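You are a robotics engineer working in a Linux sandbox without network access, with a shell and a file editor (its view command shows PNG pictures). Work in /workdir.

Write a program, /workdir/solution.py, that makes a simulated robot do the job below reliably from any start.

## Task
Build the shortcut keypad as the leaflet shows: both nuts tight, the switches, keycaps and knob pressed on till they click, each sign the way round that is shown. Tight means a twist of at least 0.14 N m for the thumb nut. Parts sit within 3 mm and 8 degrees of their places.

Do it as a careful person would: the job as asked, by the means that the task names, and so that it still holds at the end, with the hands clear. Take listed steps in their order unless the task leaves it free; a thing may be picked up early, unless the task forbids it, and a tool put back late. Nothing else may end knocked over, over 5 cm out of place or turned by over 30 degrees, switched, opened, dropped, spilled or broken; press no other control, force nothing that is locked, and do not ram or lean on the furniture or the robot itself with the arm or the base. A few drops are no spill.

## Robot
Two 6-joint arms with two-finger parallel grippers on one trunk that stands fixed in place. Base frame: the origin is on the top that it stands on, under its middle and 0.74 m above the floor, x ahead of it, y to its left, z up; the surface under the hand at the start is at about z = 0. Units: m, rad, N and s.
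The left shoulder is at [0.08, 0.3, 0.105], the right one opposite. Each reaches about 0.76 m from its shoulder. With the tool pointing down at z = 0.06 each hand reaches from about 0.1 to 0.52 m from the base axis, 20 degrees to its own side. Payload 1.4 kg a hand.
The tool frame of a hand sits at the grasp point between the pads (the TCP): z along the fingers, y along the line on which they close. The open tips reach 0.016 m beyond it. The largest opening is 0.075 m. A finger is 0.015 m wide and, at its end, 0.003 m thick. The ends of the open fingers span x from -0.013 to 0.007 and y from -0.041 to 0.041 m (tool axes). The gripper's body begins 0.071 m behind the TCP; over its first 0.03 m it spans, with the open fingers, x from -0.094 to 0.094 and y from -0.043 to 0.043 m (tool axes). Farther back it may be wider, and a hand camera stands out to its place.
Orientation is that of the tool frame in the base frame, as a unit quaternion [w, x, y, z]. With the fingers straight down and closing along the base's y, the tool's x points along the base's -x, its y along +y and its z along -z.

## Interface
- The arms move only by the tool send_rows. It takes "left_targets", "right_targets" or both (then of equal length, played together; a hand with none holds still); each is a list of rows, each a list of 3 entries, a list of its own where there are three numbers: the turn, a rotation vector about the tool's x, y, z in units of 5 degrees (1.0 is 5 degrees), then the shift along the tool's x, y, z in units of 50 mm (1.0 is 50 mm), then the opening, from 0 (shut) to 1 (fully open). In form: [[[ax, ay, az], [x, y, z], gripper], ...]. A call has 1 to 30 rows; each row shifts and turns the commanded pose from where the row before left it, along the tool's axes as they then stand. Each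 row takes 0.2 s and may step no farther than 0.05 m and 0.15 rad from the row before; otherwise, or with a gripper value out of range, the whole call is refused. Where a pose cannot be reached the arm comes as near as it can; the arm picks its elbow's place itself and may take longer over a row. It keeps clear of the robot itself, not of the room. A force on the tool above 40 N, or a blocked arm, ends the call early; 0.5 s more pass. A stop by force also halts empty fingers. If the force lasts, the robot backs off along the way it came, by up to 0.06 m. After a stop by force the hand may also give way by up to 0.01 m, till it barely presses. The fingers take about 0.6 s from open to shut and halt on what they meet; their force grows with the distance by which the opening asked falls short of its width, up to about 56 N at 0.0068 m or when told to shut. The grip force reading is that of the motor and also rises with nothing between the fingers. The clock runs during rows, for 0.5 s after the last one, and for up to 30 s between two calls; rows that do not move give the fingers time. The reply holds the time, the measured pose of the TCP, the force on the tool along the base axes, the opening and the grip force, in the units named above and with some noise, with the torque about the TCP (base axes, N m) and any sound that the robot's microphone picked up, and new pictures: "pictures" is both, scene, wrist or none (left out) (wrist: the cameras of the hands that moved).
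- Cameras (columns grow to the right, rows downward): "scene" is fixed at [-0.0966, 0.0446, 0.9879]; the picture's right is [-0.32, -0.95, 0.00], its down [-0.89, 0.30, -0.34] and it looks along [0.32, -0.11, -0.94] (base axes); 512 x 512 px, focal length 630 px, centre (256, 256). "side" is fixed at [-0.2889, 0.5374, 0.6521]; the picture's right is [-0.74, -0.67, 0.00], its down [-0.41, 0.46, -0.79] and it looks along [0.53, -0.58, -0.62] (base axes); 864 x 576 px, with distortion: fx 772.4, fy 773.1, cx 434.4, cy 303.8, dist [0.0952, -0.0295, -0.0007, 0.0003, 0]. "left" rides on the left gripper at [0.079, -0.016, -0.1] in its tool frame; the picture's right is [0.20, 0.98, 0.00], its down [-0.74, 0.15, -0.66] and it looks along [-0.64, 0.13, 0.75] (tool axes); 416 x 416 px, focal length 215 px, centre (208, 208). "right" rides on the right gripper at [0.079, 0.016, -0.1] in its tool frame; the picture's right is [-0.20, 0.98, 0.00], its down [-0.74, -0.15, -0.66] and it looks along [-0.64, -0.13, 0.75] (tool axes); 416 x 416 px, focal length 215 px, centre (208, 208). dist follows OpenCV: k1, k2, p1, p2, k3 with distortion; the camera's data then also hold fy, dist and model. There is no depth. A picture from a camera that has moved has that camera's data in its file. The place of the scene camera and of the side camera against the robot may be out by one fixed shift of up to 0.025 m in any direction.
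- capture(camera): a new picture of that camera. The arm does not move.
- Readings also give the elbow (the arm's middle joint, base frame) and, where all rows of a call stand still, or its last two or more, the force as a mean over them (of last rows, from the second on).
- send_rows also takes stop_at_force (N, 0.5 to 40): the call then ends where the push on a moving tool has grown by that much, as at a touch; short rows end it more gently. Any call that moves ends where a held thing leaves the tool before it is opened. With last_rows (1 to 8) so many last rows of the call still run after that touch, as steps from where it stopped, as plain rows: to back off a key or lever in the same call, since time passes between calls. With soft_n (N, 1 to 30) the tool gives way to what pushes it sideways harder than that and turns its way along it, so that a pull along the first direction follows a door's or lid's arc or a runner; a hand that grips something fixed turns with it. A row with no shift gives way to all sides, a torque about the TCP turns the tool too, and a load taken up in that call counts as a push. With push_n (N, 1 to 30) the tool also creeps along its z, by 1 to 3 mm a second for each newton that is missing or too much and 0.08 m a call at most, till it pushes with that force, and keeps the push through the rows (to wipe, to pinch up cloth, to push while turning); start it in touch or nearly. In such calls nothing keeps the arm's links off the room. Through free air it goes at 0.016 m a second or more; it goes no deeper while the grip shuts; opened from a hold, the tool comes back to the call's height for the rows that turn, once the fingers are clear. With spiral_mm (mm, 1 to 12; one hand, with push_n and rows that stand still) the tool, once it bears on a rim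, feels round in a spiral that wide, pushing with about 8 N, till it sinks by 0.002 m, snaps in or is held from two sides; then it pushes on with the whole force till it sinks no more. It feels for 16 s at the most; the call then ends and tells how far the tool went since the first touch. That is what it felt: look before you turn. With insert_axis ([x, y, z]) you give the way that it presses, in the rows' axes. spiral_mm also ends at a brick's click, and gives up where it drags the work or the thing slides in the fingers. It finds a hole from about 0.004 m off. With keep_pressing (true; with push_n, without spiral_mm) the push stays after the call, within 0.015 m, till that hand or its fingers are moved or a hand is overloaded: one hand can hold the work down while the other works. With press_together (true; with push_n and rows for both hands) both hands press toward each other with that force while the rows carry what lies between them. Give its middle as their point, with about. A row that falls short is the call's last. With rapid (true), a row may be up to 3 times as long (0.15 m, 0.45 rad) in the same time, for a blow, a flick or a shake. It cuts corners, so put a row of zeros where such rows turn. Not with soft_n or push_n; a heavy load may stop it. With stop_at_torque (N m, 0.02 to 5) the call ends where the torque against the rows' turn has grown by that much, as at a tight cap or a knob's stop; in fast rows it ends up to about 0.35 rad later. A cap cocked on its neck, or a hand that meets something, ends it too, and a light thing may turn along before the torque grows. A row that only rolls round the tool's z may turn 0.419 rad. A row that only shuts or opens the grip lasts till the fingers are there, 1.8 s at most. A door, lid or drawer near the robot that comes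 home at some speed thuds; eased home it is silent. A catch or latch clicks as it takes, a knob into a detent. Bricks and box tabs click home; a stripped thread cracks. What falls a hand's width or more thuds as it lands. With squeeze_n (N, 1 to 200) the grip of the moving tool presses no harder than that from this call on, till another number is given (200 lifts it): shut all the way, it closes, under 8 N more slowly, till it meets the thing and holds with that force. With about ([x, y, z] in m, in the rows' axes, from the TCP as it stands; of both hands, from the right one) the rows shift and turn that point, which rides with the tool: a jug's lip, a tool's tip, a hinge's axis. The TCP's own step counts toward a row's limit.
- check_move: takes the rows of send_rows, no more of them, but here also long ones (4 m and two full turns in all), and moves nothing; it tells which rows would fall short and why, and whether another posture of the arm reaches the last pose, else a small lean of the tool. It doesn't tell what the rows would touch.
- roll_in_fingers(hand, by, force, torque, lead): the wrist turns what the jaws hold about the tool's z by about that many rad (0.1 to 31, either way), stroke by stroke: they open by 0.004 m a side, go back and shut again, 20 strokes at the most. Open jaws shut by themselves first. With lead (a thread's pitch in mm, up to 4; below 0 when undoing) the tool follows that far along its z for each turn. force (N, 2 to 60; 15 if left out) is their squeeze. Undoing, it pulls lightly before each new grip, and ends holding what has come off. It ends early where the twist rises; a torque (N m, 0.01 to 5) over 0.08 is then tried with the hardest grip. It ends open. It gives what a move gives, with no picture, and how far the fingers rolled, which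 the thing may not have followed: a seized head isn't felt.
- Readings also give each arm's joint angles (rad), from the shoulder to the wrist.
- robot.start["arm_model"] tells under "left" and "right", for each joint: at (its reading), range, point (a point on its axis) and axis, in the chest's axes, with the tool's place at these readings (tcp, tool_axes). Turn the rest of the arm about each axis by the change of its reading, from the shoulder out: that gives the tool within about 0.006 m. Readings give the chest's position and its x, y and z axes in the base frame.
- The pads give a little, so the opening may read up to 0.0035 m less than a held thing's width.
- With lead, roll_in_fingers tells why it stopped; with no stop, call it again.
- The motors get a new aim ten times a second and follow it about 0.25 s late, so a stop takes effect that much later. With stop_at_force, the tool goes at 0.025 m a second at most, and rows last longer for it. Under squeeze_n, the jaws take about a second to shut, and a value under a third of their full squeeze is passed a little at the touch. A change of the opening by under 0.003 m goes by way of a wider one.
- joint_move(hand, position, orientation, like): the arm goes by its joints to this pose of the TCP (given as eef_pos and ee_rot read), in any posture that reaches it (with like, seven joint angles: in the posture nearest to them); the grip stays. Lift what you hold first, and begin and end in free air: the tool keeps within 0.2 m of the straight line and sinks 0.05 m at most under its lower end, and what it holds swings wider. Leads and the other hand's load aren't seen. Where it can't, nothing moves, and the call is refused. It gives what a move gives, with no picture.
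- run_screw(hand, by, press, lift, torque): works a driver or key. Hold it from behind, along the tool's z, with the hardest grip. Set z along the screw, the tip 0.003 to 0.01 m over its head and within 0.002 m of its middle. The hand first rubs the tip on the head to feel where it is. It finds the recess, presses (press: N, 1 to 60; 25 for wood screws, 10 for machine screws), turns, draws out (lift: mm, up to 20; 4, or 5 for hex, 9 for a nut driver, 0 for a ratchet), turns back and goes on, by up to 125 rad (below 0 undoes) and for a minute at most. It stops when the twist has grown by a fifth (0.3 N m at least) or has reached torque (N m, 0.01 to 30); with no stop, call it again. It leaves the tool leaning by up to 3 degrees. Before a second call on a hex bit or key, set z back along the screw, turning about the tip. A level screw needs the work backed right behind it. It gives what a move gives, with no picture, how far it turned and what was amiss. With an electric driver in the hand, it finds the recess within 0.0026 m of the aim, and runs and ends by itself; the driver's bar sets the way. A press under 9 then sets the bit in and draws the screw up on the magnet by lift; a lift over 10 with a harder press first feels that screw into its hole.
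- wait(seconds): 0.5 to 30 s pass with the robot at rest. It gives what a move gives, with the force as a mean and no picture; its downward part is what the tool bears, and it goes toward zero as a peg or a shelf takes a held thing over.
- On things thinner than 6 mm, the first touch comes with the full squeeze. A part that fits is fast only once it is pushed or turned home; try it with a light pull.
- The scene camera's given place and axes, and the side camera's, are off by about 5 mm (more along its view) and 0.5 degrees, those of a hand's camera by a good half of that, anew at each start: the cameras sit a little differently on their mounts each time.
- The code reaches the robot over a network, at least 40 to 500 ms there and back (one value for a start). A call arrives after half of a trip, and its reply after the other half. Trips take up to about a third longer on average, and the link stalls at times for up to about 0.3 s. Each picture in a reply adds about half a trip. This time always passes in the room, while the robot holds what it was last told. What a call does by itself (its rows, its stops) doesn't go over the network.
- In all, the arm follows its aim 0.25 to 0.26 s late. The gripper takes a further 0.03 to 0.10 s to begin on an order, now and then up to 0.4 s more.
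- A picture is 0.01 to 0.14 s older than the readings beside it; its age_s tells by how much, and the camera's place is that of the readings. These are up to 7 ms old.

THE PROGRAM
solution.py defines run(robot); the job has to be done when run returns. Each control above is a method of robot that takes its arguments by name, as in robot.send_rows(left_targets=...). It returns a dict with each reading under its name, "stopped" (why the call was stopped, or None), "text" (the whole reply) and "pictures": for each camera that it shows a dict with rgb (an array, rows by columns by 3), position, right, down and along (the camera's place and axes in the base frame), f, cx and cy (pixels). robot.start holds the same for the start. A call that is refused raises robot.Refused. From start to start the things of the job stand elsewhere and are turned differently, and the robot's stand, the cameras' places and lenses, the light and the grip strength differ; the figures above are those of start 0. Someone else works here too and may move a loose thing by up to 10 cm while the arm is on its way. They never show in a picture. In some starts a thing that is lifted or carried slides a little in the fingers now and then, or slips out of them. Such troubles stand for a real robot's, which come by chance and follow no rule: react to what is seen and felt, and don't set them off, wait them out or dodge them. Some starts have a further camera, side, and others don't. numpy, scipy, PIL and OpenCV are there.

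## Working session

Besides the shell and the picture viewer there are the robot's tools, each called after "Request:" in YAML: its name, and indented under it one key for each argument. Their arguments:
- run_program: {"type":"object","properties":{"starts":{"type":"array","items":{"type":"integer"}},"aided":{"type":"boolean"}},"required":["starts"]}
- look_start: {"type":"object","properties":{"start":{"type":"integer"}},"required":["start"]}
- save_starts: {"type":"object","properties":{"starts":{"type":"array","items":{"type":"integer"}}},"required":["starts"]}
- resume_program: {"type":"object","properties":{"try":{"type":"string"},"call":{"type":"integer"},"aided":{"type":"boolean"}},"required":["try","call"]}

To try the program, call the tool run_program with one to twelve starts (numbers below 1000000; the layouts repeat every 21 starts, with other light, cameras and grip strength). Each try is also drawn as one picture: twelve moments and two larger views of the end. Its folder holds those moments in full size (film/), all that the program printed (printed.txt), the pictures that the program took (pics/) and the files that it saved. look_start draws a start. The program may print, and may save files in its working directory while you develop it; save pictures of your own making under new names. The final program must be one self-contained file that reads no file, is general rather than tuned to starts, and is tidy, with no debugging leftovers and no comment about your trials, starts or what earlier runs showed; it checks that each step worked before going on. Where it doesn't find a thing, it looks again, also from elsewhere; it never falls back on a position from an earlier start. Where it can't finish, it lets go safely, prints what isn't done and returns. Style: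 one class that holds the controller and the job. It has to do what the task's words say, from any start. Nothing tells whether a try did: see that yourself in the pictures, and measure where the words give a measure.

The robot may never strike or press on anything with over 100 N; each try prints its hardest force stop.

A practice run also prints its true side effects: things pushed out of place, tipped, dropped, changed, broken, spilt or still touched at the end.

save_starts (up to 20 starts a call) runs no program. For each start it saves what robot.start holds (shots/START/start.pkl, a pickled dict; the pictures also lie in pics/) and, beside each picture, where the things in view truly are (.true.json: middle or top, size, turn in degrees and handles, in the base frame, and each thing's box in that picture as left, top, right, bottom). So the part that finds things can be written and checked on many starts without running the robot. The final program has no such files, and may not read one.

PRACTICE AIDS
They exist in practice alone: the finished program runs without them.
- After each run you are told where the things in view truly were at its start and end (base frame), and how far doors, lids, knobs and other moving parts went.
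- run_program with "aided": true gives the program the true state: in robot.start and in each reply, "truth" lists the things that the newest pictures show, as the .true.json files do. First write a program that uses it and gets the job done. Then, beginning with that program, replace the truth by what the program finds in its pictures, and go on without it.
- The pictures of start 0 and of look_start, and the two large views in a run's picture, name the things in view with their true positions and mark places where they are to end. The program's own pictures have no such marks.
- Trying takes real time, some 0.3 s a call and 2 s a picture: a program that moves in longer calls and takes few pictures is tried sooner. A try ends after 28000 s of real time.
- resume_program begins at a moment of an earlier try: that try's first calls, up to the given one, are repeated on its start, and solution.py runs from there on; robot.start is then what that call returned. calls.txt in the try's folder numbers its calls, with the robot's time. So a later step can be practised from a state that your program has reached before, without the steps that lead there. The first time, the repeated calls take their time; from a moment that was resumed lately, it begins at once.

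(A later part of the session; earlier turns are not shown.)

```bash
cd /workdir; cat src/40_find.py
```

```text
    # ------------------------------------------------------------------ finding the parts

    def chart(self, views, middle, half, pixel, floor=0.0):
        """A map of what lies on a floor round a point, with the direction of its edges as a doubled angle."""
        size = tuple(int(2 * extent / pixel) for extent in np.broadcast_to(half, 2))
        total, edges, weight = 0.0, 0.0, 1e-12
        for view in views:
            image, worth = self.flatten(view, level(*middle, floor + 9 * MM), size, pixel)
            worth = cv2.erode(worth.astype(np.float32), np.ones((3, 3))) ** 4
            down, right = np.gradient(image, axis=(0, 1))
            field = ((down - 1j * right) ** 2).sum(2) / ((down ** 2 + right ** 2).sum(2) + 50)
            total, edges, weight = total + image * worth[..., None], edges + field * worth, weight + worth
        places = np.stack(np.meshgrid(*(pixel * (np.arange(n) - (n - 1) / 2) for n in size)), -1) + middle
        image, edges = (total / weight[..., None]).clip(0, 255).astype(np.uint8), edges / weight
        offsets = np.add.outer(1j * span(15 * MM, pixel), span(15 * MM, pixel))
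        ring = np.exp(-0.5 * ((abs(offsets) - 9.5 * MM) / (2.5 * MM)) ** 2 + 2j * np.angle(offsets))
        arcs = [ring * np.exp(6 * np.cos(np.angle(offsets) - angle * DEG)) for angle in range(0, 360, 45)]
        closed = np.sort([-correlate(edges, arc / abs(arc).sum()) for arc in arcs], 0)
        return Record(image=image, plain=cv2.medianBlur(image, 7), edges=edges, seen=weight > 1e-5, places=places,
                      pixel=pixel, floor=floor, spots=cv2.GaussianBlur(closed[:3].mean(0), (0, 0), 1))

    @staticmethod
    def peaks(response, chart, count):
        """The rows and columns of a map's highest peaks."""
        highest = maximum_filter(response, int(20 * MM / chart.pixel))
        rows, columns = np.nonzero((response == highest) & (response > 0) & chart.seen)
        best = np.argsort(-response[rows, columns])[:count]
        return rows[best], columns[best]

    def spot_small(self, thing, chart):
        """Rough poses where the map has the part's colour inside a small outline, and how closed that is."""
        free = ~self.taken(chart.places, thing, chart.floor > 0)
        best = self.peaks(chart.spots * likeness(chart.plain, thing.colours) * free - 0.04, chart, 5)
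        return zip(level(*chart.places[best].T, chart.floor), np.minimum(chart.spots[best] / 0.3, 1) ** 0.5)

    def spot_long(self, thing, chart):
        """Rough poses where the map has the part's colour and edges that run like its outline."""
        kind, alike = thing.kind, likeness(chart.image, thing.colours) * chart.seen
        x, y = np.meshgrid(*[span(0.135, chart.pixel)] * 2)
        yaws, responses = np.arange(0, 360 if kind is BASE else 180, 3) * DEG, []
        for yaw in yaws:
            own = np.stack([x, y], -1) @ turn([0, 0, yaw])[:2, :2]
            past = abs(own - kind.middle[:2]) - kind.half[:2]
            outline = np.exp(-0.5 * (past.max(2) / (3 * MM)) ** 2 + 2j * yaw) * np.where(past.argmax(2), 1, -2)
            outside = (abs(own - kind.patch.middle[:2]) - kind.patch.half[:2]).max(2)
            body = (outside < 0) - 0.5 * ((outside > 0) & (outside < kind.patch.half[1] / 2))
            responses.append(correlate(chart.edges, outline / abs(outline).sum()).clip(0)
                             * correlate(alike, body / body.sum()).clip(0))
        best = self.peaks(np.max(responses, 0), chart, 3)
        height = chart.floor + 5 * MM * (kind is not BASE)
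        return level(*chart.places[best].T, height, yaws[np.argmax(responses, 0)[best]])

    @staticmethod
    def under(places, thing):
        own = (places - thing.pose[:2, 3]) @ thing.pose[:2, :2]
        return (abs(own - thing.kind.middle[:2]) < thing.kind.half[:2] + 4 * MM).all(-1)

    def taken(self, places, sought, on_keypad=False):
        """Which places, on the table or on the keypad, belong to other parts or to the leaflet."""
        taken = ~self.under(places, self.base) if on_keypad else (places - self.rear[:2, 3]) @ self.rear[:2, 0] > 0
        for thing in self.things:
            if thing is not sought and thing.pose is not None and not (on_keypad and thing.kind.long):
                taken = taken | self.under(places, thing)
        return taken

    def best_views(self, views, point, count):
        worths = np.array([self.flatten(view, level(*point), (5, 5), 4 * MM)[1].min() for view in views])
        return [views[i] for i in np.argsort(-worths)[:count] if worths[i] > 0.3 * worths.max()]

    @staticmethod
    def around(pose, reach, yaws):
        """Level poses up to so many mm beside a pose, and turned from it by these degrees."""
        x, y, yaw = grid(span(reach, 1.5), span(reach, 1.5), yaws)
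        return levelled(pose) @ level(x * MM, y * MM, 0, yaw * DEG)

    def examine_small(self, thing, views, rough, closed=1.0):
        """Fits a small part near a rough pose, in all its forms if it may have tumbled.  The fit tells how sure
        it is, from 0 to 1."""
        views, fits = self.best_views(views, rough[:3, 3], 3), [Record(sure=0.0)]
        for form in thing.forms:
            if views and (thing.vague or form.kind is thing.kind):
                yaws = np.arange(0, 360 / (form.kind.turns or 360), 15)
                poses = self.around(rough, 6, yaws if thing.vague or form.kind.upright else span(10, 5))
                found = [self.search([view], form.shape, poses, [2, 2, 0.5, 0.1, 0.1, 8]) for view in views]
                sures = [closed * score * self.coloured(thing, form.kind, [view], pose)
                         for view, (pose, score) in zip(views, found)]
                fits.append(Record(**vars(form), sure=np.mean(sorted(sures)[-2:]), pose=found[np.argmax(sures)][0]))
        return max(fits, key=lambda fit: fit.sure)

    def tell_form(self, thing, views):
        """Tells from close pictures of several sides how a part lies: by how well and how many edges match."""
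        fits = []
        for form in thing.forms:
            yaws = np.arange(0, 360 / (form.kind.turns or 360), 15)
            for half in np.array_split(yaws, 1 + (form.kind.turns == 1)):
                rough = self.search(views, form.shape, self.around(thing.pose, 10.5, half), [2, 2, *[0.1] * 3, 8])[0]
                merit = 0.0
                for view in views:
                    pose, score = self.search([view], form.shape, rough[None], [1, 1, *[0.1] * 3, 1])
                    merit += score * self.visible(view, form.shape, pose)[1].sum() ** 0.76
                fits.append(Record(**vars(form), pose=pose, sure=merit * self.coloured(thing, form.kind, views, rough)))
        self.note('forms', np.array([fit.sure for fit in fits]))
        self.adopt(thing, fits)
        thing.vague = False

    def examine_long(self, thing, views, rough):
        """The same for a long part, which may lie raised or aslant."""
        views = [view for view in views if self.visible(view, thing.shape, rough)[1].sum() > 40]
        views = sorted(views, key=lambda view: norm(view.camera[:3, 3] - rough[:3, 3]))[:4]
        if not views:
            return Record(sure=0.0)
        flat = thing.kind is BASE
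        x, y, z, yaw = grid(span(8, 2), span(8 if flat else 4, 2), [0] if flat else [-5, 0, 5], span(2, 2))
        spread = [3, 3, 1, 0.3, 0.3, 2] if flat else [3, 3, 4, 10, 3, 2]
        pose, score = self.search(views, thing.shape, rough @ level(x * MM, y * MM, z * MM, yaw * DEG), spread, 1.3)
        for pitch in (-24, 24) if not flat else ():
            other = self.search(views, thing.shape, pose @ level((pitch + span(2, 1)) * MM), spread)
            if other[1] > 1.05 * score:
                pose, score = other
                break
        return Record(sure=score * self.coloured(thing, thing.kind, views, pose), pose=pose)

    def coloured(self, thing, kind, views, pose):
        """How well the pictures show a part's colour where the part would be."""
        length, width = (kind.patch.half[:2] * 1.6 / MM).astype(int)
        plane = pose @ level(*kind.patch.middle[:2], min(kind.top, 9 * MM))
        patches = [self.flatten(view, plane, (length, width), MM) for view in views]
        colours = np.vstack([image[worth > 0] for image, worth in patches])
        return np.percentile(likeness(colours, thing.colours), 70) if len(colours) > 20 else 0.0

    def find(self, thing, views, chart):
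        """All that may be the part on a map.  What a hand has gone to in vain before counts for less."""
        if thing.kind.long:
            fits = [self.examine_long(thing, views, rough @ level(yaw=yaw))
                    for rough in self.spot_long(thing, chart) for yaw in (0, np.pi)[:1 + (thing.kind is BOARD)]]
        else:
            fits = [self.examine_small(thing, views, *spot) for spot in self.spot_small(thing, chart)]
        for fit, tool in itertools.product(fits, thing.tried):
            if fit.sure and norm((fit.pose - tool)[:2, 3]) < 15 * MM:
                fit.sure *= 0.88
        return [fit for fit in fits if fit.sure > (0.33 if thing.kind.long else 0.2)]

    def find_on_keypad(self, thing, views, pixel):
        """All that may be a dropped part on the keypad, where edges and colours easily mislead."""
        charts = [self.chart(views, self.base.pose[:2, 3], 0.16, pixel, floor * MM) for floor in (12, 25)]
        fits = [fit for chart in charts for fit in self.find(thing, views, chart)]
        for fit in fits:
            fit.sure *= 0.8
        return [fit for fit in fits if fit.sure > 0.24 and all(
            norm((fit.pose - other.pose)[:2, 3]) > 13 * MM for other in self.things[3:] if other.slot is not None)]

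    @staticmethod
    def adopt(thing, fits):
        """Takes the surest of the fits for a part; gives whether there is one."""
        if fits:
            vars(thing).update(vars(max(fits, key=lambda fit: fit.sure)))
        return bool(fits)

    def assign(self, things, options):
        """Gives each part one of its fits, so that no two share a place and all together are surest."""
        places = np.array([fit.pose[:2, 3] for fits in options for fit in fits]).reshape(-1, 2)
        places = [place for i, place in enumerate(places) if (norm(places[:i] - place, axis=1) > 14 * MM).all()]
        table = [[[fit for fit in fits if norm(fit.pose[:2, 3] - place) < 14 * MM] for place in places]
                 for fits in options]
        merits = [[max([fit.sure - 0.2 for fit in fits], default=0) for fits in row] for row in table]
        for row, column in zip(*linear_sum_assignment(merits, maximize=True)):
            self.adopt(things[row], table[row][column])

    def find_parts(self):
        """Finds what it can in the survey, and what else stands on the table."""
        wide = self.chart(self.views, *self.table, 3 * MM)
        self.find_robot()
        for thing in (self.plate, self.board, self.base):
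            if not self.adopt(thing, self.find(thing, self.views, wide)) and not self.locate(thing):
                raise Stuck('the %s is nowhere to be seen' % thing.name)
            if thing is self.plate:
                self.find_neighbours(wide)
        near = self.chart(self.views, *self.table, 1.5 * MM)
        self.assign(self.things[3:], [self.find(thing, self.views, near) for thing in self.things[3:]])
        grey = cv2.cvtColor(wide.image, cv2.COLOR_RGB2GRAY)
        known = maximum_filter(self.taken(wide.places, None), 3)
        self.clutter = cKDTree(wide.places[(grey < 0.72 * cv2.medianBlur(grey, 15)) & wide.seen & ~known])

    def find_robot(self):
        """Notes where the robot's mast and feet stand: as poses, half sizes and radii of rounded boxes."""
        views = [view for view in self.views if self.visible(view, MAST, np.eye(4))[1].sum() > 25]
        rough = level(*grid(span(21, 3), span(21, 3)) * MM)
        mast = self.search(views, MAST, rough, [3, 3, 1, 0.1, 0.1, 0.1], 1.3)[0]
        for height, radius in (0.05, 0.051), (0.1, 0.036), (0.4, 0.025):
            self.fixtures.append((mast, [0, 0, height], radius))
        for arm in self.arms:
            foot = twist(arm.errors[2]) @ level(*arm.points[0, :2])
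            self.fixtures += [(foot, [0.033, 0.1, 0.003], 0), (foot, [0, 0, 0.14], 0.04)]

    def find_neighbours(self, chart):
        """Notes the leaflet, which leans behind the plate, and the next kit, where this one's table ends."""
        white, (x, y) = chart.image.min(2).astype(np.float32), self.plate.pose[:2, 3]
        feet = level(*grid(x + np.arange(30, 130, 2) * MM, y, 0, span(14, 1) * DEG))
        lines = [carry(feet, grid(side * MM, span(0.18, 0.005), 0).T)[..., :2] for side in (5, -5)]
        beyond, before = (cv2.remap(white, np.float32((line - chart.places[0, 0]) / chart.pixel), None,
                                    cv2.INTER_LINEAR) for line in lines)
        self.rear = feet[np.median(beyond - before, 1).argmax()]
        self.table = (0.26, y + 0.06), (0.32, 0.45)
        self.fixtures += [(self.rear @ twist([0, 0, 0, 0, 0.5, 0]) @ level(0.05, 0, 0.15), [0.05, 0.27, 0.17], 0),
                          (level(0.36, y - 0.75), [0.16, 0.36, 0.06], 0), (level(0.36, y - 0.9), [0.16, 0.36, 0.11], 0)]

    def locate(self, thing):
        """Looks for a part again: round where it was, then all over the table, then from other places.  One
        that has been dropped may also lie on the keypad."""
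        rounds = [(self.views, self.table, aside) for aside in (0.12, -0.2)]
        if thing.pose is not None:
            middle = thing.pose[:2, 3]
            offs = [norm(view.camera[:2, 3] + 0.06 * view.camera[:2, 2] - middle) for view in self.views]
            rounds.insert(0, ([self.views[i] for i in np.argsort(offs)[:5]], (middle, 0.14 + thing.kind.half[0]), 0))
        pixel = (3 if thing.kind.long else 1.5) * MM
        vars(thing).update(vars(thing.forms[0]) if thing.upset else {}, vague=thing.upset and not thing.kind.long)
        for earlier, area, aside in rounds:
            views = [self.travel(view.arm, view.joints - [aside, 0, 0, 0, 0, aside], look=True)
                     for view in self.views if view in earlier]
            fits = self.find(thing, views, self.chart(views, *area, pixel))
            if thing.upset and all(fit.sure < 0.3 for fit in fits):
                fits += self.find_on_keypad(thing, views, pixel)
            if self.adopt(thing, fits):
                self.note('located', thing.name, thing.sure, thing.pose[:3, 3] / MM, [form.kind for form in thing.forms].index(thing.kind))
                return True
        thing.pose = None
        return False

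    def confirm(self, thing, view):
        """Finds a part in a close picture, near where it was; of its equal poses, keeps the nearest."""
        examine = self.examine_long if thing.kind.long else self.examine_small
        fit, before = examine(thing, [view], thing.pose), heading(thing.pose)
        self.note('confirm', thing.name, fit.sure, (getattr(fit, 'pose', thing.pose) - thing.pose)[:3, 3] / MM, [form.kind for form in thing.forms].index(getattr(fit, 'kind', thing.kind)), view, getattr(fit, 'shape', thing.shape), getattr(fit, 'pose', thing.pose))
        if fit.sure < (0.26 if thing.kind.long else 0.18):
            return False
        self.adopt(thing, [fit])
        step = 2 * np.pi / (thing.kind.turns or 1000)
        thing.pose = fit.pose @ level(yaw=step * round(wrap(before - heading(fit.pose)) / step))
        return True
```

```bash
cd /workdir; sed -n 268,283p src/20_arm.py; cat src/50_plan.py; cat src/70_job.py
```

```text
        something clicks; gives how far past it has got."""
        heard = len(self.sounds)
        for force in np.arange(4, 20, 2.5):
            self.sink(arm, offset, height, force)
            push = self.push(arm)
            sunk = height - (self.tool(arm) @ offset)[2, 3] - GIVE * push
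            if push > TOUCH or sunk > past or 'snap' in self.sounds[heard:]:
                break
        self.note('descend', sunk / MM, force, push)
        return sunk

    def press(self, arm, pose, force, pace=0.12, aside=(0, 0), **options):
        """Aims at a pose and so far beyond it that the tool pushes down, and maybe aside, with a force."""
        joints = self.above(arm, pose)[0]
        torques = [*aside, -force] @ self.jacobian(arm, joints)[:3]
        return self.glide(arm, joints + torques * (1 / STIFFNESS + arm.errors[1]), pace, free=False, **options)

    # ------------------------------------------------------------------ planning

    @staticmethod
    def hand_points(gap):
        """Points on the fingers, the four corners of each tip first, and on the gripper's body."""
        heights = np.array([15.2, 8, 0, -8, -17, -32, -48, -68]) * MM
        sections = np.transpose([np.interp(-heights, -FINGER_SECTIONS[:, 0], column) for column in FINGER_SECTIONS.T])
        fingers = [[x, side * (gap / 2 + y), z] for z, low, high, thick in sections
                   for x in (low, high) for y in (0, thick) for side in (-1, 1)]
        return np.vstack([fingers, grid(span(0.09, 0.03), span(0.04, 0.02), [-0.071, -0.1]).T])

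    @staticmethod
    def outside(past):
        """The distance from a box of points that lie so far past each of its sides; negative inside."""
        return norm(past.clip(0), axis=-1) + past.max(-1).clip(None, 0)

    def crowding(self, points, ignored=None, margin=6 * MM):
        """By how many mm sets of points come too near to things, summed over the things."""
        boxes = [(thing.pose @ level(*thing.kind.middle), thing.kind.half, 0) for thing in self.things
                 if thing is not ignored and thing.pose is not None]
        low = points[..., 2] < 0.02
        nearest = np.ones(low.shape)
        nearest[low] = np.hypot(self.clutter.query(points[low][:, :2], distance_upper_bound=margin)[0],
                                (points[low][:, 2] - 0.01).clip(0))
        total = 0.5 * (margin - nearest.min(-1)).clip(0)
        for pose, half, radius in boxes + self.fixtures:
            near = (abs(points - pose[:3, 3]) < abs(pose[:3, :3]) @ half + radius + margin).all(-1)
            past, distance = abs(carry(inv(pose), points[near])) - half, np.ones(near.shape)
            past = np.c_[self.outside(past[:, :2]) - radius, past[:, 2]]
            distance[near] = self.outside(past)
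            total = total + (margin - distance.min(-1)).clip(0)
        return total / MM

    def allowed(self, arm, path):
        """Whether the robot would reach all these joint aims in a row."""
        return 'every row is in reach' in self.command(self.robot.check_move, arm, path)['text']

    @staticmethod
    def hub(joints):
        """Joints of an upright hand at an easy distance from its shoulder, turned like these."""
        return np.r_[np.clip(joints[0], -1.0, 1.0), PARK[1:5], joints[5]]

    def make_way(self, arm):
        """Parks the other arm."""
        if self.busy not in (None, arm):
            self.travel(self.busy, PARK)

    def way(self, arm, start, end):
        """Joints to pass between two raised poses, at an easy distance from the shoulder if things are in the way."""
        points = self.hand_points(max(arm.gap, arm.opening * FULL_GAP))
        if arm.load:
            kind = arm.load.kind
            points = np.vstack([points, carry(arm.hold, grid(*map(span, kind.half, kind.half)).T + kind.middle)])
        first, last = self.hub(start), self.hub(end)
        ways = [[start, *middle, end] for middle in ([], [first], [last], [first, last])]
        sweeps = [np.vstack([np.linspace(a, b, 9) for a, b in zip(way, way[1:])]) for way in ways]
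        costs = [self.crowding(carry(self.tool(arm, sweep), points), arm.load, 0.015).max() + len(way)
                 for way, sweep in zip(ways, sweeps)]
        return next((ways[i] for i in np.argsort(costs) if self.allowed(arm, sweeps[i])), ways[-1])

    def travel(self, arm, joints, **options):
        """Goes up, across and down again; where the robot stops short, it goes on from there."""
        self.make_way(arm)
        self.busy = arm
        start, end = (self.above(arm, pose, max(CRUISE - pose[2, 3], 0))[0]
                      for pose in self.tool(arm, np.array([arm.link, joints])))
        for _ in range(3):
            way = self.way(arm, start, end)
            stops = [stop for stop, before in zip(way, [arm.link] + way)
                     if min(abs(stop - before).max(), abs(stop - joints).max()) > 0.02]
            view = self.send(arm, self.route(arm, stops + [joints]), **options)
            if abs(arm.link - joints).max() < 0.1:
                self.busy = None if joints is PARK else arm
                break
            start = arm.link + 0.15 * (self.hub(arm.link) - arm.link)
        return view

    def grasps(self, kind):
        """Ways to hold a part: the tool's poses in the part's frame, before and after the grip has set the part
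        straight between the pads, how awkward each is, and which will do to mount it or to roll it upright."""
        if kind is PLATE:
            yaw, pitch, roll, along = grid([0, 180], span(30, 15), span(18, 6), [0, -20, 20])
        else:
            yaws = np.arange(0, 360, 180 if not kind.upright else 90 if kind.long else 15)
            yaws = yaws[(yaws % 90 != 45) | (kind.turns == 0)]
            yaw, pitch, roll, along = grid(yaws, span(36, 12), span(12, 12), 0)
        square = np.round(yaw / 90) * 90 if kind.turns else yaw
        plain = (roll == 0) & (abs(pitch) <= 15 * kind.long) & (yaw == square)
        height = np.where(plain | kind.long, kind.tips, 1.5 * MM)
        shift = kind.handle - (along + 20 * (kind is PLATE)) * MM * np.cos(yaw * DEG)
        poses = []
        for spun, tipped in (yaw, roll), (square, roll * (kind is PLATE)):
            lean = frame(turn(np.outer(pitch, [0, DEG, 0])) @ turn(np.outer(tipped, [DEG, 0, 0])), [0, 0, 0])
            spin = level(yaw=spun * DEG) @ DOWN @ lean @ level(-PAD, 0, 4 * MM - TIP)
            tips = carry(spin, self.hand_points(kind.width)[:8])[..., 2].reshape(-1, 4, 2).min(1)
            poses.append(level(shift, 0, height - (tips.max(1) if kind is PLATE else tips.min(1))) @ spin)
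        blind = (kind is BOARD) * (1 - np.cos(yaw * DEG))
        awkward = (abs(pitch) / 12) ** 1.3 + abs(roll) / 4 + abs(along) / 15 + abs(yaw - square) / 12 + blind
        return *poses, awkward, np.flatnonzero(plain if kind.upright else poses[1][:, 0, 2] < -0.5)

    def effort(self, arm, thing, tools, opening):
        """What speaks against these poses of the tool; infinite where they are out of reach."""
        joints, reached = self.solve(arm, tools, 0.05)
        effort, joints, tools = np.full(reached.shape, np.inf), joints[reached], tools[reached]
        if reached.any():
            room = np.minimum(joints - arm.limits[:, 0], arm.limits[:, 1] - joints).min(-1)
            points = carry(tools, self.hand_points(thing.kind.width + opening))
            crowded = self.crowding(points, thing) + (0.02 - points[:, 64:, 2].min(1)).clip(0) / MM
            cramped = (0.2 - norm(tools[:, :2, 3] - arm.points[0, :2], axis=-1)).clip(0) * 20
            stretched = 8 * (1.2 - joints[:, 2]).clip(0)
            effort[reached] = 0.6 * crowded + 4 * (0.2 - room).clip(0) + cramped + stretched + 0.2 * abs(joints[:, 0])
        return effort

    def targets(self, thing):
        """The equally good poses of a part on the keypad; for a tumbled one, poses on the table from which it
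        topples the rest of a quarter turn."""
        kind = thing.kind
        if not kind.upright:
            tipped = twist([0, 0, 0, 0, -ROLL, 0]) @ level(*-kind.middle)
            return self.free_spots(thing) @ level(z=-carry(tipped, thing.shape[:, :3])[:, 2].min()) @ tipped
        turns = kind.turns or 12
        return self.base.pose @ level(thing.x, 0, kind.seat, np.arange(turns) * 2 * np.pi / turns)

    def free_spots(self, thing, near=(0.28, 0)):
        """Poses on the open table where a part can be put down to take a new grip."""
        poses = level(*grid(np.arange(0.14, 0.4, 0.02), span(0.4, 0.02), 0, np.arange(0, 360, 45) * DEG))
        outline = grid(*(span(half + 0.012, 0.018) for half in thing.kind.half[:2]), 0.005).T
        costs = self.crowding(carry(poses, outline), thing, 0.025) + 40 * norm(poses[:, :2, 3] - near, axis=1)
        chosen = []
        for pose in poses[np.argsort(costs)]:
            if len(chosen) < 24 and all(norm(pose - other) > 0.07 for other in chosen):
                chosen.append(pose)
        return np.array(chosen)

    def easiest(self, arm, thing, spots, hold):
        """The spot to which an arm can best bring a frame on its tool, or None."""
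        tools = spots @ inv(hold)
        efforts = self.effort(arm, thing, tools, 6 * MM)
        usable = (i for i in np.argsort(efforts) if efforts[i] < 20 and self.in_reach(arm, tools[i], {}, 3 * MM))
        return next((spots[i] for i in usable), None)

    def plan(self, thing):
        """Chooses the arm, the grip and where to bring a part: to the keypad, or first to a free spot."""
        before, after, awkward, plain = self.grasps(thing.kind)
        for tool in thing.tried:
            awkward = awkward + 4 * (norm((thing.pose @ before - tool) * [1, 1, 1, 30], axis=(1, 2)) < 0.25)
        targets, direct, picks, places, verdicts = self.targets(thing), [], [], [], {}
        for arm in self.arms:
            if abs(arm.gap - thing.kind.width - OPENING - 2 * MM) > 5.5 * MM:
                self.grip(arm, thing.kind.width + OPENING)
            tools = targets[:, None] @ after[plain]
            placing = sum(self.effort(arm, thing, level(z=rise) @ tools, 6 * MM)
                          for rise in (0, thing.kind.entry - thing.kind.seat))
            if thing.kind in (SWITCH, CAP, KNOB):
                placing += 25 * abs(tools[..., :3, 1] @ self.base.pose[:3, 0])
            picking = self.effort(arm, thing, thing.pose @ before, OPENING) + awkward
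            swings = abs(wrap(heading(targets) - heading(thing.pose))) * (0.7 if thing.kind.long else 0.1)
            direct += [(picking[i] + costs.min(), arm, i, targets[costs.argmin()], thing.kind.upright)
                       for i, costs in zip(plain, placing.T + swings)]
            picks.append(picking)
            places.append(placing.min(0) + awkward[plain])

        def staged():
            spots = self.free_spots(thing)
            onward = np.min([self.effort(arm, thing, spots[:, None] @ after[plain], OPENING) + placing
                             for arm, placing in zip(self.arms, places)], (0, 2))
            if thing.kind is PLATE:
                spots = spots @ frame(inv(levelled(thing.pose))[:3, :3] @ thing.pose[:3, :3],
                                      [0, 0, PLATE.half[1] * abs(thing.pose[2, 1])])
            for arm, picking in zip(self.arms, picks):
                usable = np.flatnonzero(picking < np.inf)
                staging = self.effort(arm, thing, spots @ after[usable, None], 6 * MM) + onward
                yield from ((picking[i] + 4 + costs.min(), arm, i, spots[costs.argmin()], False)
                            for i, costs in zip(usable, staging))

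        for limit, more in (4 + np.min(picks) + np.min(places), list), (np.inf, staged):
            options = [(cost + 2 * (10 - margin), margin * MM, *option)
                       for cost, *option in [*direct, *more()] for margin in (10, 6, 2)]
            for cost, margin, arm, i, goal, final in sorted(options, key=lambda option: option[0]):
                if (cost < limit and self.in_reach(arm, thing.pose @ before[i], verdicts, margin)
                        and self.in_reach(arm, goal @ after[i], verdicts, 5 * MM)):
                    self.note('plan', thing.name, thing.kind.upright, arm.name, final, cost, awkward[i], len(verdicts), margin / MM, goal[:2, 3] / MM)
                    return Record(arm=arm, grasp=before[i], hold=inv(after[i]), goal=goal, final=final, margin=margin)
        raise Stuck('no hand can reach the %s' % thing.name)

    def in_reach(self, arm, tool, verdicts, margin):
        """Asks the robot whether it would come down to a pose, and a margin past it, without meeting itself."""
        key = arm.name, tool.tobytes(), margin
        if key not in verdicts:
            self.make_way(arm)
            hover = backed(tool, HOVER)
            around = np.array([[0, 0, -3], [2, 0, -1], [0, 2, -1], [-2, 0, -1], [0, -2, -1]]) * margin / 2
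            poses = [at_height(hover, max(CRUISE, hover[2, 3])), hover, backed(tool, HOVER / 2), *level(*around.T) @ tool]
            joints, reached = self.above(arm, np.array(poses))
            hub = self.hub(joints[0])
            path = np.vstack([np.linspace(arm.aim, hub, 4)[1:], np.linspace(hub, joints[0], 5)[1:-1], joints])
            verdicts[key] = reached.all() and self.solve(arm, tool, 0.015)[1] and self.allowed(arm, path)
        return verdicts[key]

    # ------------------------------------------------------------------ the job

    def bring(self, thing):
        """Takes a part from where it lies to its place, or one step nearer."""
        if thing.pose is None and not self.locate(thing):
            raise Stuck('the %s is nowhere to be seen' % thing.name)
        plan = self.plan(thing)
        slot = inv(self.base.pose) @ plan.goal
        if plan.final and thing.kind.long:
            self.measure_studs(plan.arm, at_height(slot, LOOKOUT) @ inv(plan.hold))
        elif plan.final:
            self.feel_keypad(thing, plan.arm, heading(slot @ inv(plan.hold) @ TIPS))
        if self.unlatched() or not self.pick(thing, plan):
            return
        if plan.final:
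            self.mount(thing, slot, plan.arm)
        else:
            self.set_down(thing, plan.goal, plan.arm)

    def recover(self, thing):
        """After a mishap: puts down what is still held, or lets go and looks where the part has got to."""
        arm, thing.upset = self.busy, True
        if arm and arm.load and arm.gap > arm.load.kind.width - 5 * MM:
            return self.put_aside(arm)
        if arm:
            if arm.load:
                self.let_fall(arm)
            self.release(arm, max(thing.kind.width + 10 * MM - arm.gap, 0))
            self.withdraw(arm)
        if thing.slot is None:
            self.locate(thing)

    def fit(self, thing):
        """Takes a part one step further, once all that is on the keypad has clicked."""
        if self.unlatched():
            return self.make_fast()
        self.sprung = 0
        if thing.slot is None:
            self.bring(thing)
        elif thing.kind is NUT:
            self.tighten(thing)
        else:
            thing.done = True

    def build(self):
        """Works on the first part that isn't done till there is none, and tries again after mishaps."""
        tries, upset = Counter(), None
        while upset or not all(thing.done for thing in self.things):
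            thing = upset or next(thing for thing in self.things if not thing.done)
            if not tries[thing.name]: self.note('checkpoint', thing.name)  # DEV
            tries[thing.name] += 1
            if tries[thing.name] > 30:
                raise Stuck('the %s could not be fitted' % thing.name)
            try:
                self.recover(thing) if upset else self.fit(thing)
                upset = None
                if all(other.done for other in self.things):
                    self.stand_clear()
                    self.things[-1].done = not self.unlatched()
            except Mishap as mishap:
                self.note('MISHAP', str(mishap)[:110], self.sounds)
                print('Trying again:', mishap)
                upset = thing

    def stand_clear(self):
        """Puts down or lets go of what is held, and takes the hand away."""
        arm = self.busy
        if arm and arm.load:
            self.recover(arm.load)
        elif arm and self.tool(arm)[2, 3] < LOOKOUT + TIP:
            self.release(arm)
            self.withdraw(arm)
        if self.busy:
            self.travel(self.busy, PARK)

    def work(self):
        try:
            self.survey()
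            self.find_parts()
            self.feel_table()
            self.forget_parts()
            self.find_parts()
            self.build()
        except (Stuck, Mishap) as trouble:
            self.note('STUCK', trouble)
            print('Stopped:', trouble)
        try:
            self.stand_clear()
        except (Stuck, Mishap) as trouble:
            print('The hands are not clear:', trouble)
        missing = [thing.name for thing in self.things if not thing.done]
        print('Not done: ' + ', '.join(missing) if missing else 'The keypad is built.')
        self.note('DONE' if not missing else 'FAILED')


def run(robot):
    KeypadBuilder(robot).work()
```

```bash
cd /workdir; sed -n 1,300p src/60_handle.py
```

```text
    # ------------------------------------------------------------------ watching the keypad and the hand

    def keypad_shape(self, eye, floor, pivot=np.eye(4)):
        """The edges of the keypad, as far as it is built, that lie above a height and can be seen from a point.
        They are given in a frame on the keypad."""
        shapes = []
        for thing in self.things:
            if thing.slot is not None:
                shape = thing.shape.reshape(-1, 4, 3) @ thing.slot[:3, :3].T
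                shape[:, 0] += thing.slot[:3, 3]
                points, shown = carry(self.base.pose, shape[:, 0]), shape[:, 0, 2] > floor
                for other in self.things:
                    if other is not thing and other.pose is not None:
                        box = inv(other.pose @ level(*other.kind.middle))
                        start, way = carry(box, points), (eye - points) @ box[:3, :3].T
                        near, far = np.sort([(side * other.kind.half - start) / way for side in (-1, 1)], 0)
                        shown &= near.max(1).clip(0) > far.min(1)
                shape[:, 0] -= pivot[:3, 3]
                shapes.append(shape[shown].reshape(-1, 12))
        return np.vstack(shapes)

    def place_keypad(self, pose):
        for thing in self.things:
            if thing.slot is not None:
                thing.pose = pose @ thing.slot

    def ground_keypad(self):
        """Forgets what has been measured of the keypad's height and lean."""
        self.place_keypad(at_height(levelled(self.base.pose), 0))

    def watch_keypad(self, view, reach=0, depth=0.2):
        """Fits the keypad's topmost layer to a picture, from up to so many mm aside and in depth; gives whether
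        it is there."""
        floor = max(thing.kind.seat for thing in self.things[:3] if thing.slot is not None)
        pivot = level((inv(self.base.pose) @ view.tool)[0, 3], 0, PLATE.seat + PLATE.top)
        shape = self.keypad_shape(view.camera[:3, 3], floor + MM, pivot)
        if len(shape) < 20:
            return False
        x, y, z, yaw = grid(span(reach, 1.5), span(reach, 1.5), span(depth, 3), span(reach / 4, 1.5))
        poses = levelled(self.base.pose @ pivot) @ level(x * MM, y * MM, z * MM * (depth > 1), yaw * DEG)
        pose, score = self.search([view], shape, poses, [2, 2, depth, 0.4, 0.3, 1], 1.2)
        self.note('keypad', score, untwist(inv(self.base.pose @ pivot) @ pose) / np.repeat([MM, DEG], 3), view, shape, pose)
        if score > 0.22:
            self.place_keypad(pose @ inv(pivot))
        return score > 0.22

    def visit_keypad(self, arm, tool, depth=0.2):
        """Goes to a pose over the keypad, given in the keypad's frame, and measures the keypad from there."""
        for _ in range(3):
            view = self.travel(arm, self.above(arm, self.base.pose @ tool)[0], look=True)
            if arm.load:
                self.watch_load(view)
            if self.watch_keypad(view, 7.5, depth) or self.watch_keypad(view, 12, 4):
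                return view
            whole = Record(**{**vars(self.base), 'shape': self.keypad_shape(self.base.pose[:3, 3] + [0, 0, 0.3], 0)})
            if not self.locate(whole):
                break
            self.place_keypad(whole.pose)
        raise Stuck('the keypad is nowhere to be seen')

    def measure_studs(self, arm, tool):
        """Measures the keypad with an empty hand: from its middle, where both studs show, and from a pose where
        a long part will hide them."""
        arm.opening = 1.0
        middle = frame(tool[:3, :3], [*tool[:2, 0] * 0.02, tool[2, 3] + 0.01])
        self.ground_keypad()
        views = [self.visit_keypad(arm, middle, 3), self.visit_keypad(arm, tool)]
        floor = 14 * MM if self.board.slot is None else BOARD.seat + MM
        shape = self.keypad_shape(views[0].camera[:3, 3], floor)
        pose = self.track(views, shape, levelled(self.base.pose), [3, 3, 3, 0.6, 0.6, 1], (2, 2, 1.5, 1.5))
        self.note('studs', untwist(inv(self.base.pose) @ pose) / np.repeat([MM, DEG], 3), pose[2, 3] / MM, views[0], shape, pose)
        self.place_keypad(self.track(views[1:], shape, pose, [1, 1, 0.2, 0.1, 0.1, 0.1], (1.5, 1.5)))
        self.note('studs', untwist(inv(pose) @ self.base.pose) / np.repeat([MM, DEG], 3), views[1], shape, self.base.pose)

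    def watch_load(self, view, trusted=False):
        """Fits the held part to a picture; it may have slid along the fingers or swung between the pads.  A small
        shift is taken for the picture's own error, unless that is trusted."""
        arm = view.arm
        thing, across = arm.load, level(yaw=heading(inv(arm.hold)))
        pose, long = view.tool @ arm.hold @ across, arm.load.kind.long
        shape = (thing.shape.reshape(-1, 4, 3) @ across[:3, :3]).reshape(-1, 12)
        z, roll, pitch = grid(np.arange(-5 if long else -3, 6), span(6 * long, 2), span(8 * long, 2))
        pads = level(*(inv(pose) @ view.tool @ level(PAD, 0, TIP - 3 * MM))[:3, 3])
        poses = pose @ pads @ twist(np.c_[0 * z, 0 * z, z * MM, roll * DEG, pitch * DEG, 0 * z]) @ inv(pads)
        spread = [2, 1, 3, 3, 3, 2] if long else [0.5, 0.3, 1, 0.5, 0.7, 0.7]
        fitted = self.search([view], shape, poses, spread)[0]
        change = inv(pose @ pads) @ fitted @ pads
        self.note('load', self.score([view], shape, fitted[None], 0.7)[0], untwist(change) / np.repeat([MM, DEG], 3), view, shape, fitted)
        if norm(change[:3, 3]) < 1.5 * MM and not trusted:
            change = frame(change[:3, :3] if long else np.eye(3), [0, 0, 0])
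        thing.pose = pose @ pads @ change @ inv(across @ pads)
        arm.hold = inv(view.tool) @ thing.pose

    @staticmethod
    def deeper(view, pose, depth):
        """The shift that takes a pose so much farther down along the line of sight."""
        sight = (pose - view.camera)[:3, 3]
        return level(*sight * depth / -sight[2])

    # ------------------------------------------------------------------ picking up and putting down

    def lowest_tip(self, arm, tool):
        return carry(tool, self.hand_points(arm.gap)[:8])[:, 2].min()

    def look_round(self, arm, joints):
        """Pictures with the wrist turned to two other sides, as far as there is room."""
        tool, views = backed(self.tool(arm, joints), 10 * MM), []
        for roll in wrap(joints[5] + np.array([-2.1, 2.1])).clip(*0.95 * arm.limits[5]):
            turned = tool @ level(yaw=(joints[5] - roll) * arm.side)
            if (self.crowding(carry(turned, self.hand_points(FULL_GAP))) == 0
                    and self.in_reach(arm, turned, {}, MM)):
                views.append(self.travel(arm, self.above(arm, turned)[0], look=True))
        return views

    def pick(self, thing, plan):
        """Looks at a part from close by and grips it.  Gives False if it has to be planned anew."""
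        arm, kind, planned = plan.arm, thing.kind, thing.pose
        breadth = kind.width * (abs(plan.grasp[:2, 1]).sum() if kind.turns and not kind.long else 1)
        arm.opening = (breadth + OPENING) / FULL_GAP
        hover = self.above(arm, backed(planned @ plan.grasp, HOVER))[0]
        sides = self.look_round(arm, hover) if thing.vague else []
        view = self.travel(arm, hover, look=True)
        if thing.vague:
            self.tell_form(thing, [*sides, view])
        if not self.confirm(thing, view):
            thing.tried.append(planned @ plan.grasp)
            self.locate(thing)
            return False
        turned = untwist(inv(planned) @ thing.pose)[3:] / [5, 5, 20]
        if thing.kind is not kind or abs(turned).max() > DEG:
            return False
        thing.tried.append(thing.pose @ plan.grasp)
        if not self.in_reach(arm, thing.pose @ plan.grasp, {}, 0.6 * plan.margin):
            return False
        self.straddle(thing, plan, view)
        self.centre(thing, plan)
        self.grip(arm, 0, squeeze_n=FIRM)
        self.note('gap', arm.gap / MM, (inv(self.tool(arm)) @ thing.pose - plan.hold)[:3, 3] / MM)
        if not kind.width - 3.5 * MM < arm.gap < (kind.width if plan.final else breadth) + 1.5 * MM:
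            raise Mishap('the fingers missed the %s' % thing.name)
        arm.load, arm.hold = thing, self.settled(inv(self.tool(arm)) @ thing.pose, plan.hold, kind)
        thing.origin, thing.tried = thing.pose, []
        self.move(arm, backed(self.tool(arm), HOVER), pace=0.5)
        return True

    def straddle(self, thing, plan, view):
        """Brings the open fingers down beside a part, and feels how deep it lies."""
        arm, kind, grasp = plan.arm, thing.kind, thing.pose @ plan.grasp
        clear = backed(grasp, min(kind.top - self.lowest_tip(arm, plan.grasp) + 6 * MM, 18 * MM))
        self.move(arm, clear)
        self.trim(arm, clear, 2 * MM, 4 * MM)
        self.move(arm, backed(grasp, 3 * MM), pace=0.3)
        if kind is not PLATE:
            floor = thing.pose @ level(kind.handle, 0, kind.floor)
            for depth in np.arange(0, 13, 3) * MM:
                self.press(arm, level(z=floor[2, 3] - depth - self.lowest_tip(arm, grasp)) @ grasp, 4, pace=0.09)
                push = self.push(arm)
                if push > TOUCH or self.fell_short():
                    break
            sunk = floor[2, 3] - self.lowest_tip(arm, self.tool(arm)) - GIVE * push
            self.note('felt', sunk / MM, depth / MM, push, (self.tool(arm) - grasp)[:2, 3] / MM)
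            if abs(sunk) > 9 * MM or push < 2.5:
                raise Mishap('the fingers do not come down beside the %s' % thing.name)
            thing.pose = self.deeper(view, floor, sunk) @ thing.pose
            self.move(arm, thing.pose @ plan.grasp, pace=0.3)

    def centre(self, thing, plan):
        """Moves the open fingers till a picture shows the part midway between them."""
        arm, kind = plan.arm, thing.kind
        spread = [2, 2, 2 if kind is PLATE else 0.3, *([2, 1, 1] if kind.long else [0.1, 0.1, 3])]
        tolerance = np.array([8, 5, 4] if kind is PLATE else [2.6 if plan.final else 4, 4.5, 2.6]) * MM
        for _ in range(3):
            expected, grasp = thing.pose, thing.pose @ plan.grasp
            grasp = level(z=max(-self.lowest_tip(arm, grasp), 0) * (kind is PLATE)) @ grasp
            self.trim(arm, grasp, 1.5 * MM, (0.9 if kind is SWITCH else 1.5) * MM, lever=kind.half[0])
            view = self.send(arm, [arm.aim], free=False, look=True)
            poses = expected @ level(*grid(span(3, 1), span(3, 1)) * MM)
            thing.pose, score = self.search([view], thing.shape, poses, spread)
            miss = untwist(inv(thing.pose @ inv(expected) @ grasp) @ view.tool)
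            self.note('before', score, miss / np.repeat([MM, DEG], 3), view, thing.shape, thing.pose)
            if score < 0.15 or norm(miss[3:5]) > 8 * DEG:
                break
            if (abs(miss[:3]) < tolerance).all():
                return
        raise Mishap('the %s is not between the fingers' % thing.name)

    @staticmethod
    def settled(found, planned, kind):
        """Where a part comes to lie in the hand when the pads have centred it and set it straight."""
        handle = level(kind.handle, 0, kind.tips + 4 * MM) if kind is not PLATE else level(inv(planned)[0, 3])
        shift = (found @ handle - planned @ handle)[:3, 3] * [1, 0, 1]
        return frame(np.eye(3), shift) @ planned

    def release(self, arm, room=10 * MM):
        """Takes the push off and opens the fingers."""
        arm.load, arm.opening = None, min((arm.gap + room) / FULL_GAP, 1)
        self.send(arm, [arm.motor], free=False)

    def withdraw(self, arm):
        self.move(arm, backed(self.tool(arm), 25 * MM), pace=0.4, squeeze_n=FIRM)

    def set_down(self, thing, goal, arm):
        """Puts the held part on the table."""
        tool = goal @ inv(arm.hold)
        self.travel(arm, self.above(arm, tool, 15 * MM)[0])
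        self.press(arm, tool, 6)
        self.send(arm, [arm.motor], free=False)
        self.let_fall(arm)
        if goal[2, 2] < 0.5:
            vars(thing).update(vars(thing.forms[0]), vague=True)
        self.release(arm)
        self.withdraw(arm)

    def put_aside(self, arm):
        """Lifts the held part and puts it down on a free spot, or else where it was taken from."""
        self.withdraw(arm)
        spot = self.easiest(arm, arm.load, self.free_spots(arm.load), arm.hold)
        self.set_down(arm.load, arm.load.origin if spot is None else spot, arm)

    def let_fall(self, arm):
        """Takes the held part to lie on the table beneath the hand."""
        middle = self.tool(arm) @ arm.hold @ level(*arm.load.kind.middle)
        arm.load.pose = at_height(levelled(middle), 0)

    # ------------------------------------------------------------------ putting parts on the keypad

    def touch(self, arm, spot, gap=0.0):
        """Brings the empty fingertips down on a spot of the keypad, whose depth a picture leaves in doubt;
        gives whether they have met it at about the right height, and draws them back if not."""
        arm.opening = gap / FULL_GAP
        for _ in range(2):
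            view = self.visit_keypad(arm, at_height(spot, max(LOOKOUT, spot[2, 3] + 18 * MM)) @ inv(TIPS))
            goal = self.base.pose @ spot
            self.hover(arm, TIPS, goal, 8 * MM, pace=0.5)
            self.trim(arm, goal, 1.2 * MM, 4 * MM, TIPS, 8 * MM)
            sunk = self.descend(arm, TIPS, goal[2, 3], 7 * MM)
            if abs(sunk) < 7 * MM:
                self.place_keypad(self.deeper(view, goal, sunk) @ self.base.pose)
                return True
            self.withdraw(arm)
            self.ground_keypad()
        return False

    def feel_keypad(self, thing, arm, yaw):
        """Feels how high the keypad stands, on a broad face at or beside a small part's place."""
        spot, gap = level(thing.x, 0, PLATE.seat + PLATE.top, yaw), 22 * MM
        if thing.kind is CAP:
            spot, gap = at_height(spot, CAP.entry), 0
        elif thing.kind is KNOB:
            spot, gap = level(SLOTS[4] * MM, 0, CAP.seat + CAP.top, yaw), 0
        if not self.touch(arm, spot, gap):
            raise Mishap('the keypad is not felt where the %s belongs' % thing.name)
        self.withdraw(arm)

    def held(self, arm):
        """The pose of the held part on the keypad."""
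        return inv(self.base.pose) @ self.tool(arm) @ arm.hold

    def bear(self, arm, pose, force, aside=(0, 0), **options):
        """Presses the held part toward a pose on the keypad."""
        tool = self.base.pose @ pose @ inv(arm.hold)
        view = self.press(arm, tool, force, aside=self.base.pose[:2, :2] @ aside, **options)
        self.note('bear', force, untwist(inv(pose) @ self.held(arm)) / np.repeat([MM, DEG], 3), self.reply[arm.name + '_wrist_force'][2])
        return view

    def align(self, arm, pose):
        """Brings the held part's leading point to where it would sink onto a pose on the keypad."""
        kind = arm.load.kind
        lead, rise = arm.hold @ level(kind.lead), (8 if kind.long else 6) * MM
        view = self.hover(arm, lead, self.base.pose @ pose, rise, pace=0.5, look=not kind.long)
        if view:
            arm.load.pose = view.tool @ arm.hold
            self.watch_keypad(view)
        self.trim(arm, self.base.pose @ pose, 0.4 * MM, 0.4 * rise, lead, rise, kind.lever)
        self.note('aligned', untwist(inv(pose) @ self.held(arm) @ level(kind.lead)) / np.repeat([MM, DEG], 3))

    def slide_in(self, arm, aim, way):
        """Dips one corner of a leaning switch into its hole, slides it into the hole's corner and sets it
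        upright; gives whether it has gone in."""
        leaning = at_height(aim, SWITCH.entry)
        leaning[:3, :3] = turn(np.cross([0, 0, LEAN], [*way, 0])) @ aim[:3, :3]
        self.align(arm, level(*way * -2.4 * MM) @ leaning)
        self.sink(arm, arm.hold, (self.base.pose @ leaning)[2, 3], 2)
        self.bear(arm, at_height(leaning, 23 * MM), 1.5, 3 * way)
        self.bear(arm, at_height(aim, 22 * MM), 1, 0.5 * way)
        self.bear(arm, level(*self.held(arm)[:2, 3], aim[2, 3], heading(aim)), SWITCH.force)
        return 'snap' in self.sounds or self.held(arm)[2, 3] + GIVE * SWITCH.force < 22 * MM

    def slip_on(self, arm, aim):
        """Lowers the held part over its stud, stem or shaft for as long as it follows; gives whether it has
        gone on."""
        kind = arm.load.kind
        entry, lead = at_height(aim, kind.entry) @ twist([kind.lead, 0, 0, 0, kind.dip, 0]), arm.hold @ level(kind.lead)
        self.align(arm, entry)
        sunk = self.descend(arm, lead, (self.base.pose @ (aim if kind is CAP else entry))[2, 3], 4 * MM)
        self.note('sunk', untwist(inv(entry) @ self.held(arm) @ level(kind.lead)) / np.repeat([MM, DEG], 3), self.reply[arm.name + '_finger_force'])
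        if sunk < 2.5 * MM and kind not in (CAP, KNOB):
            return False
        if kind.long:
```

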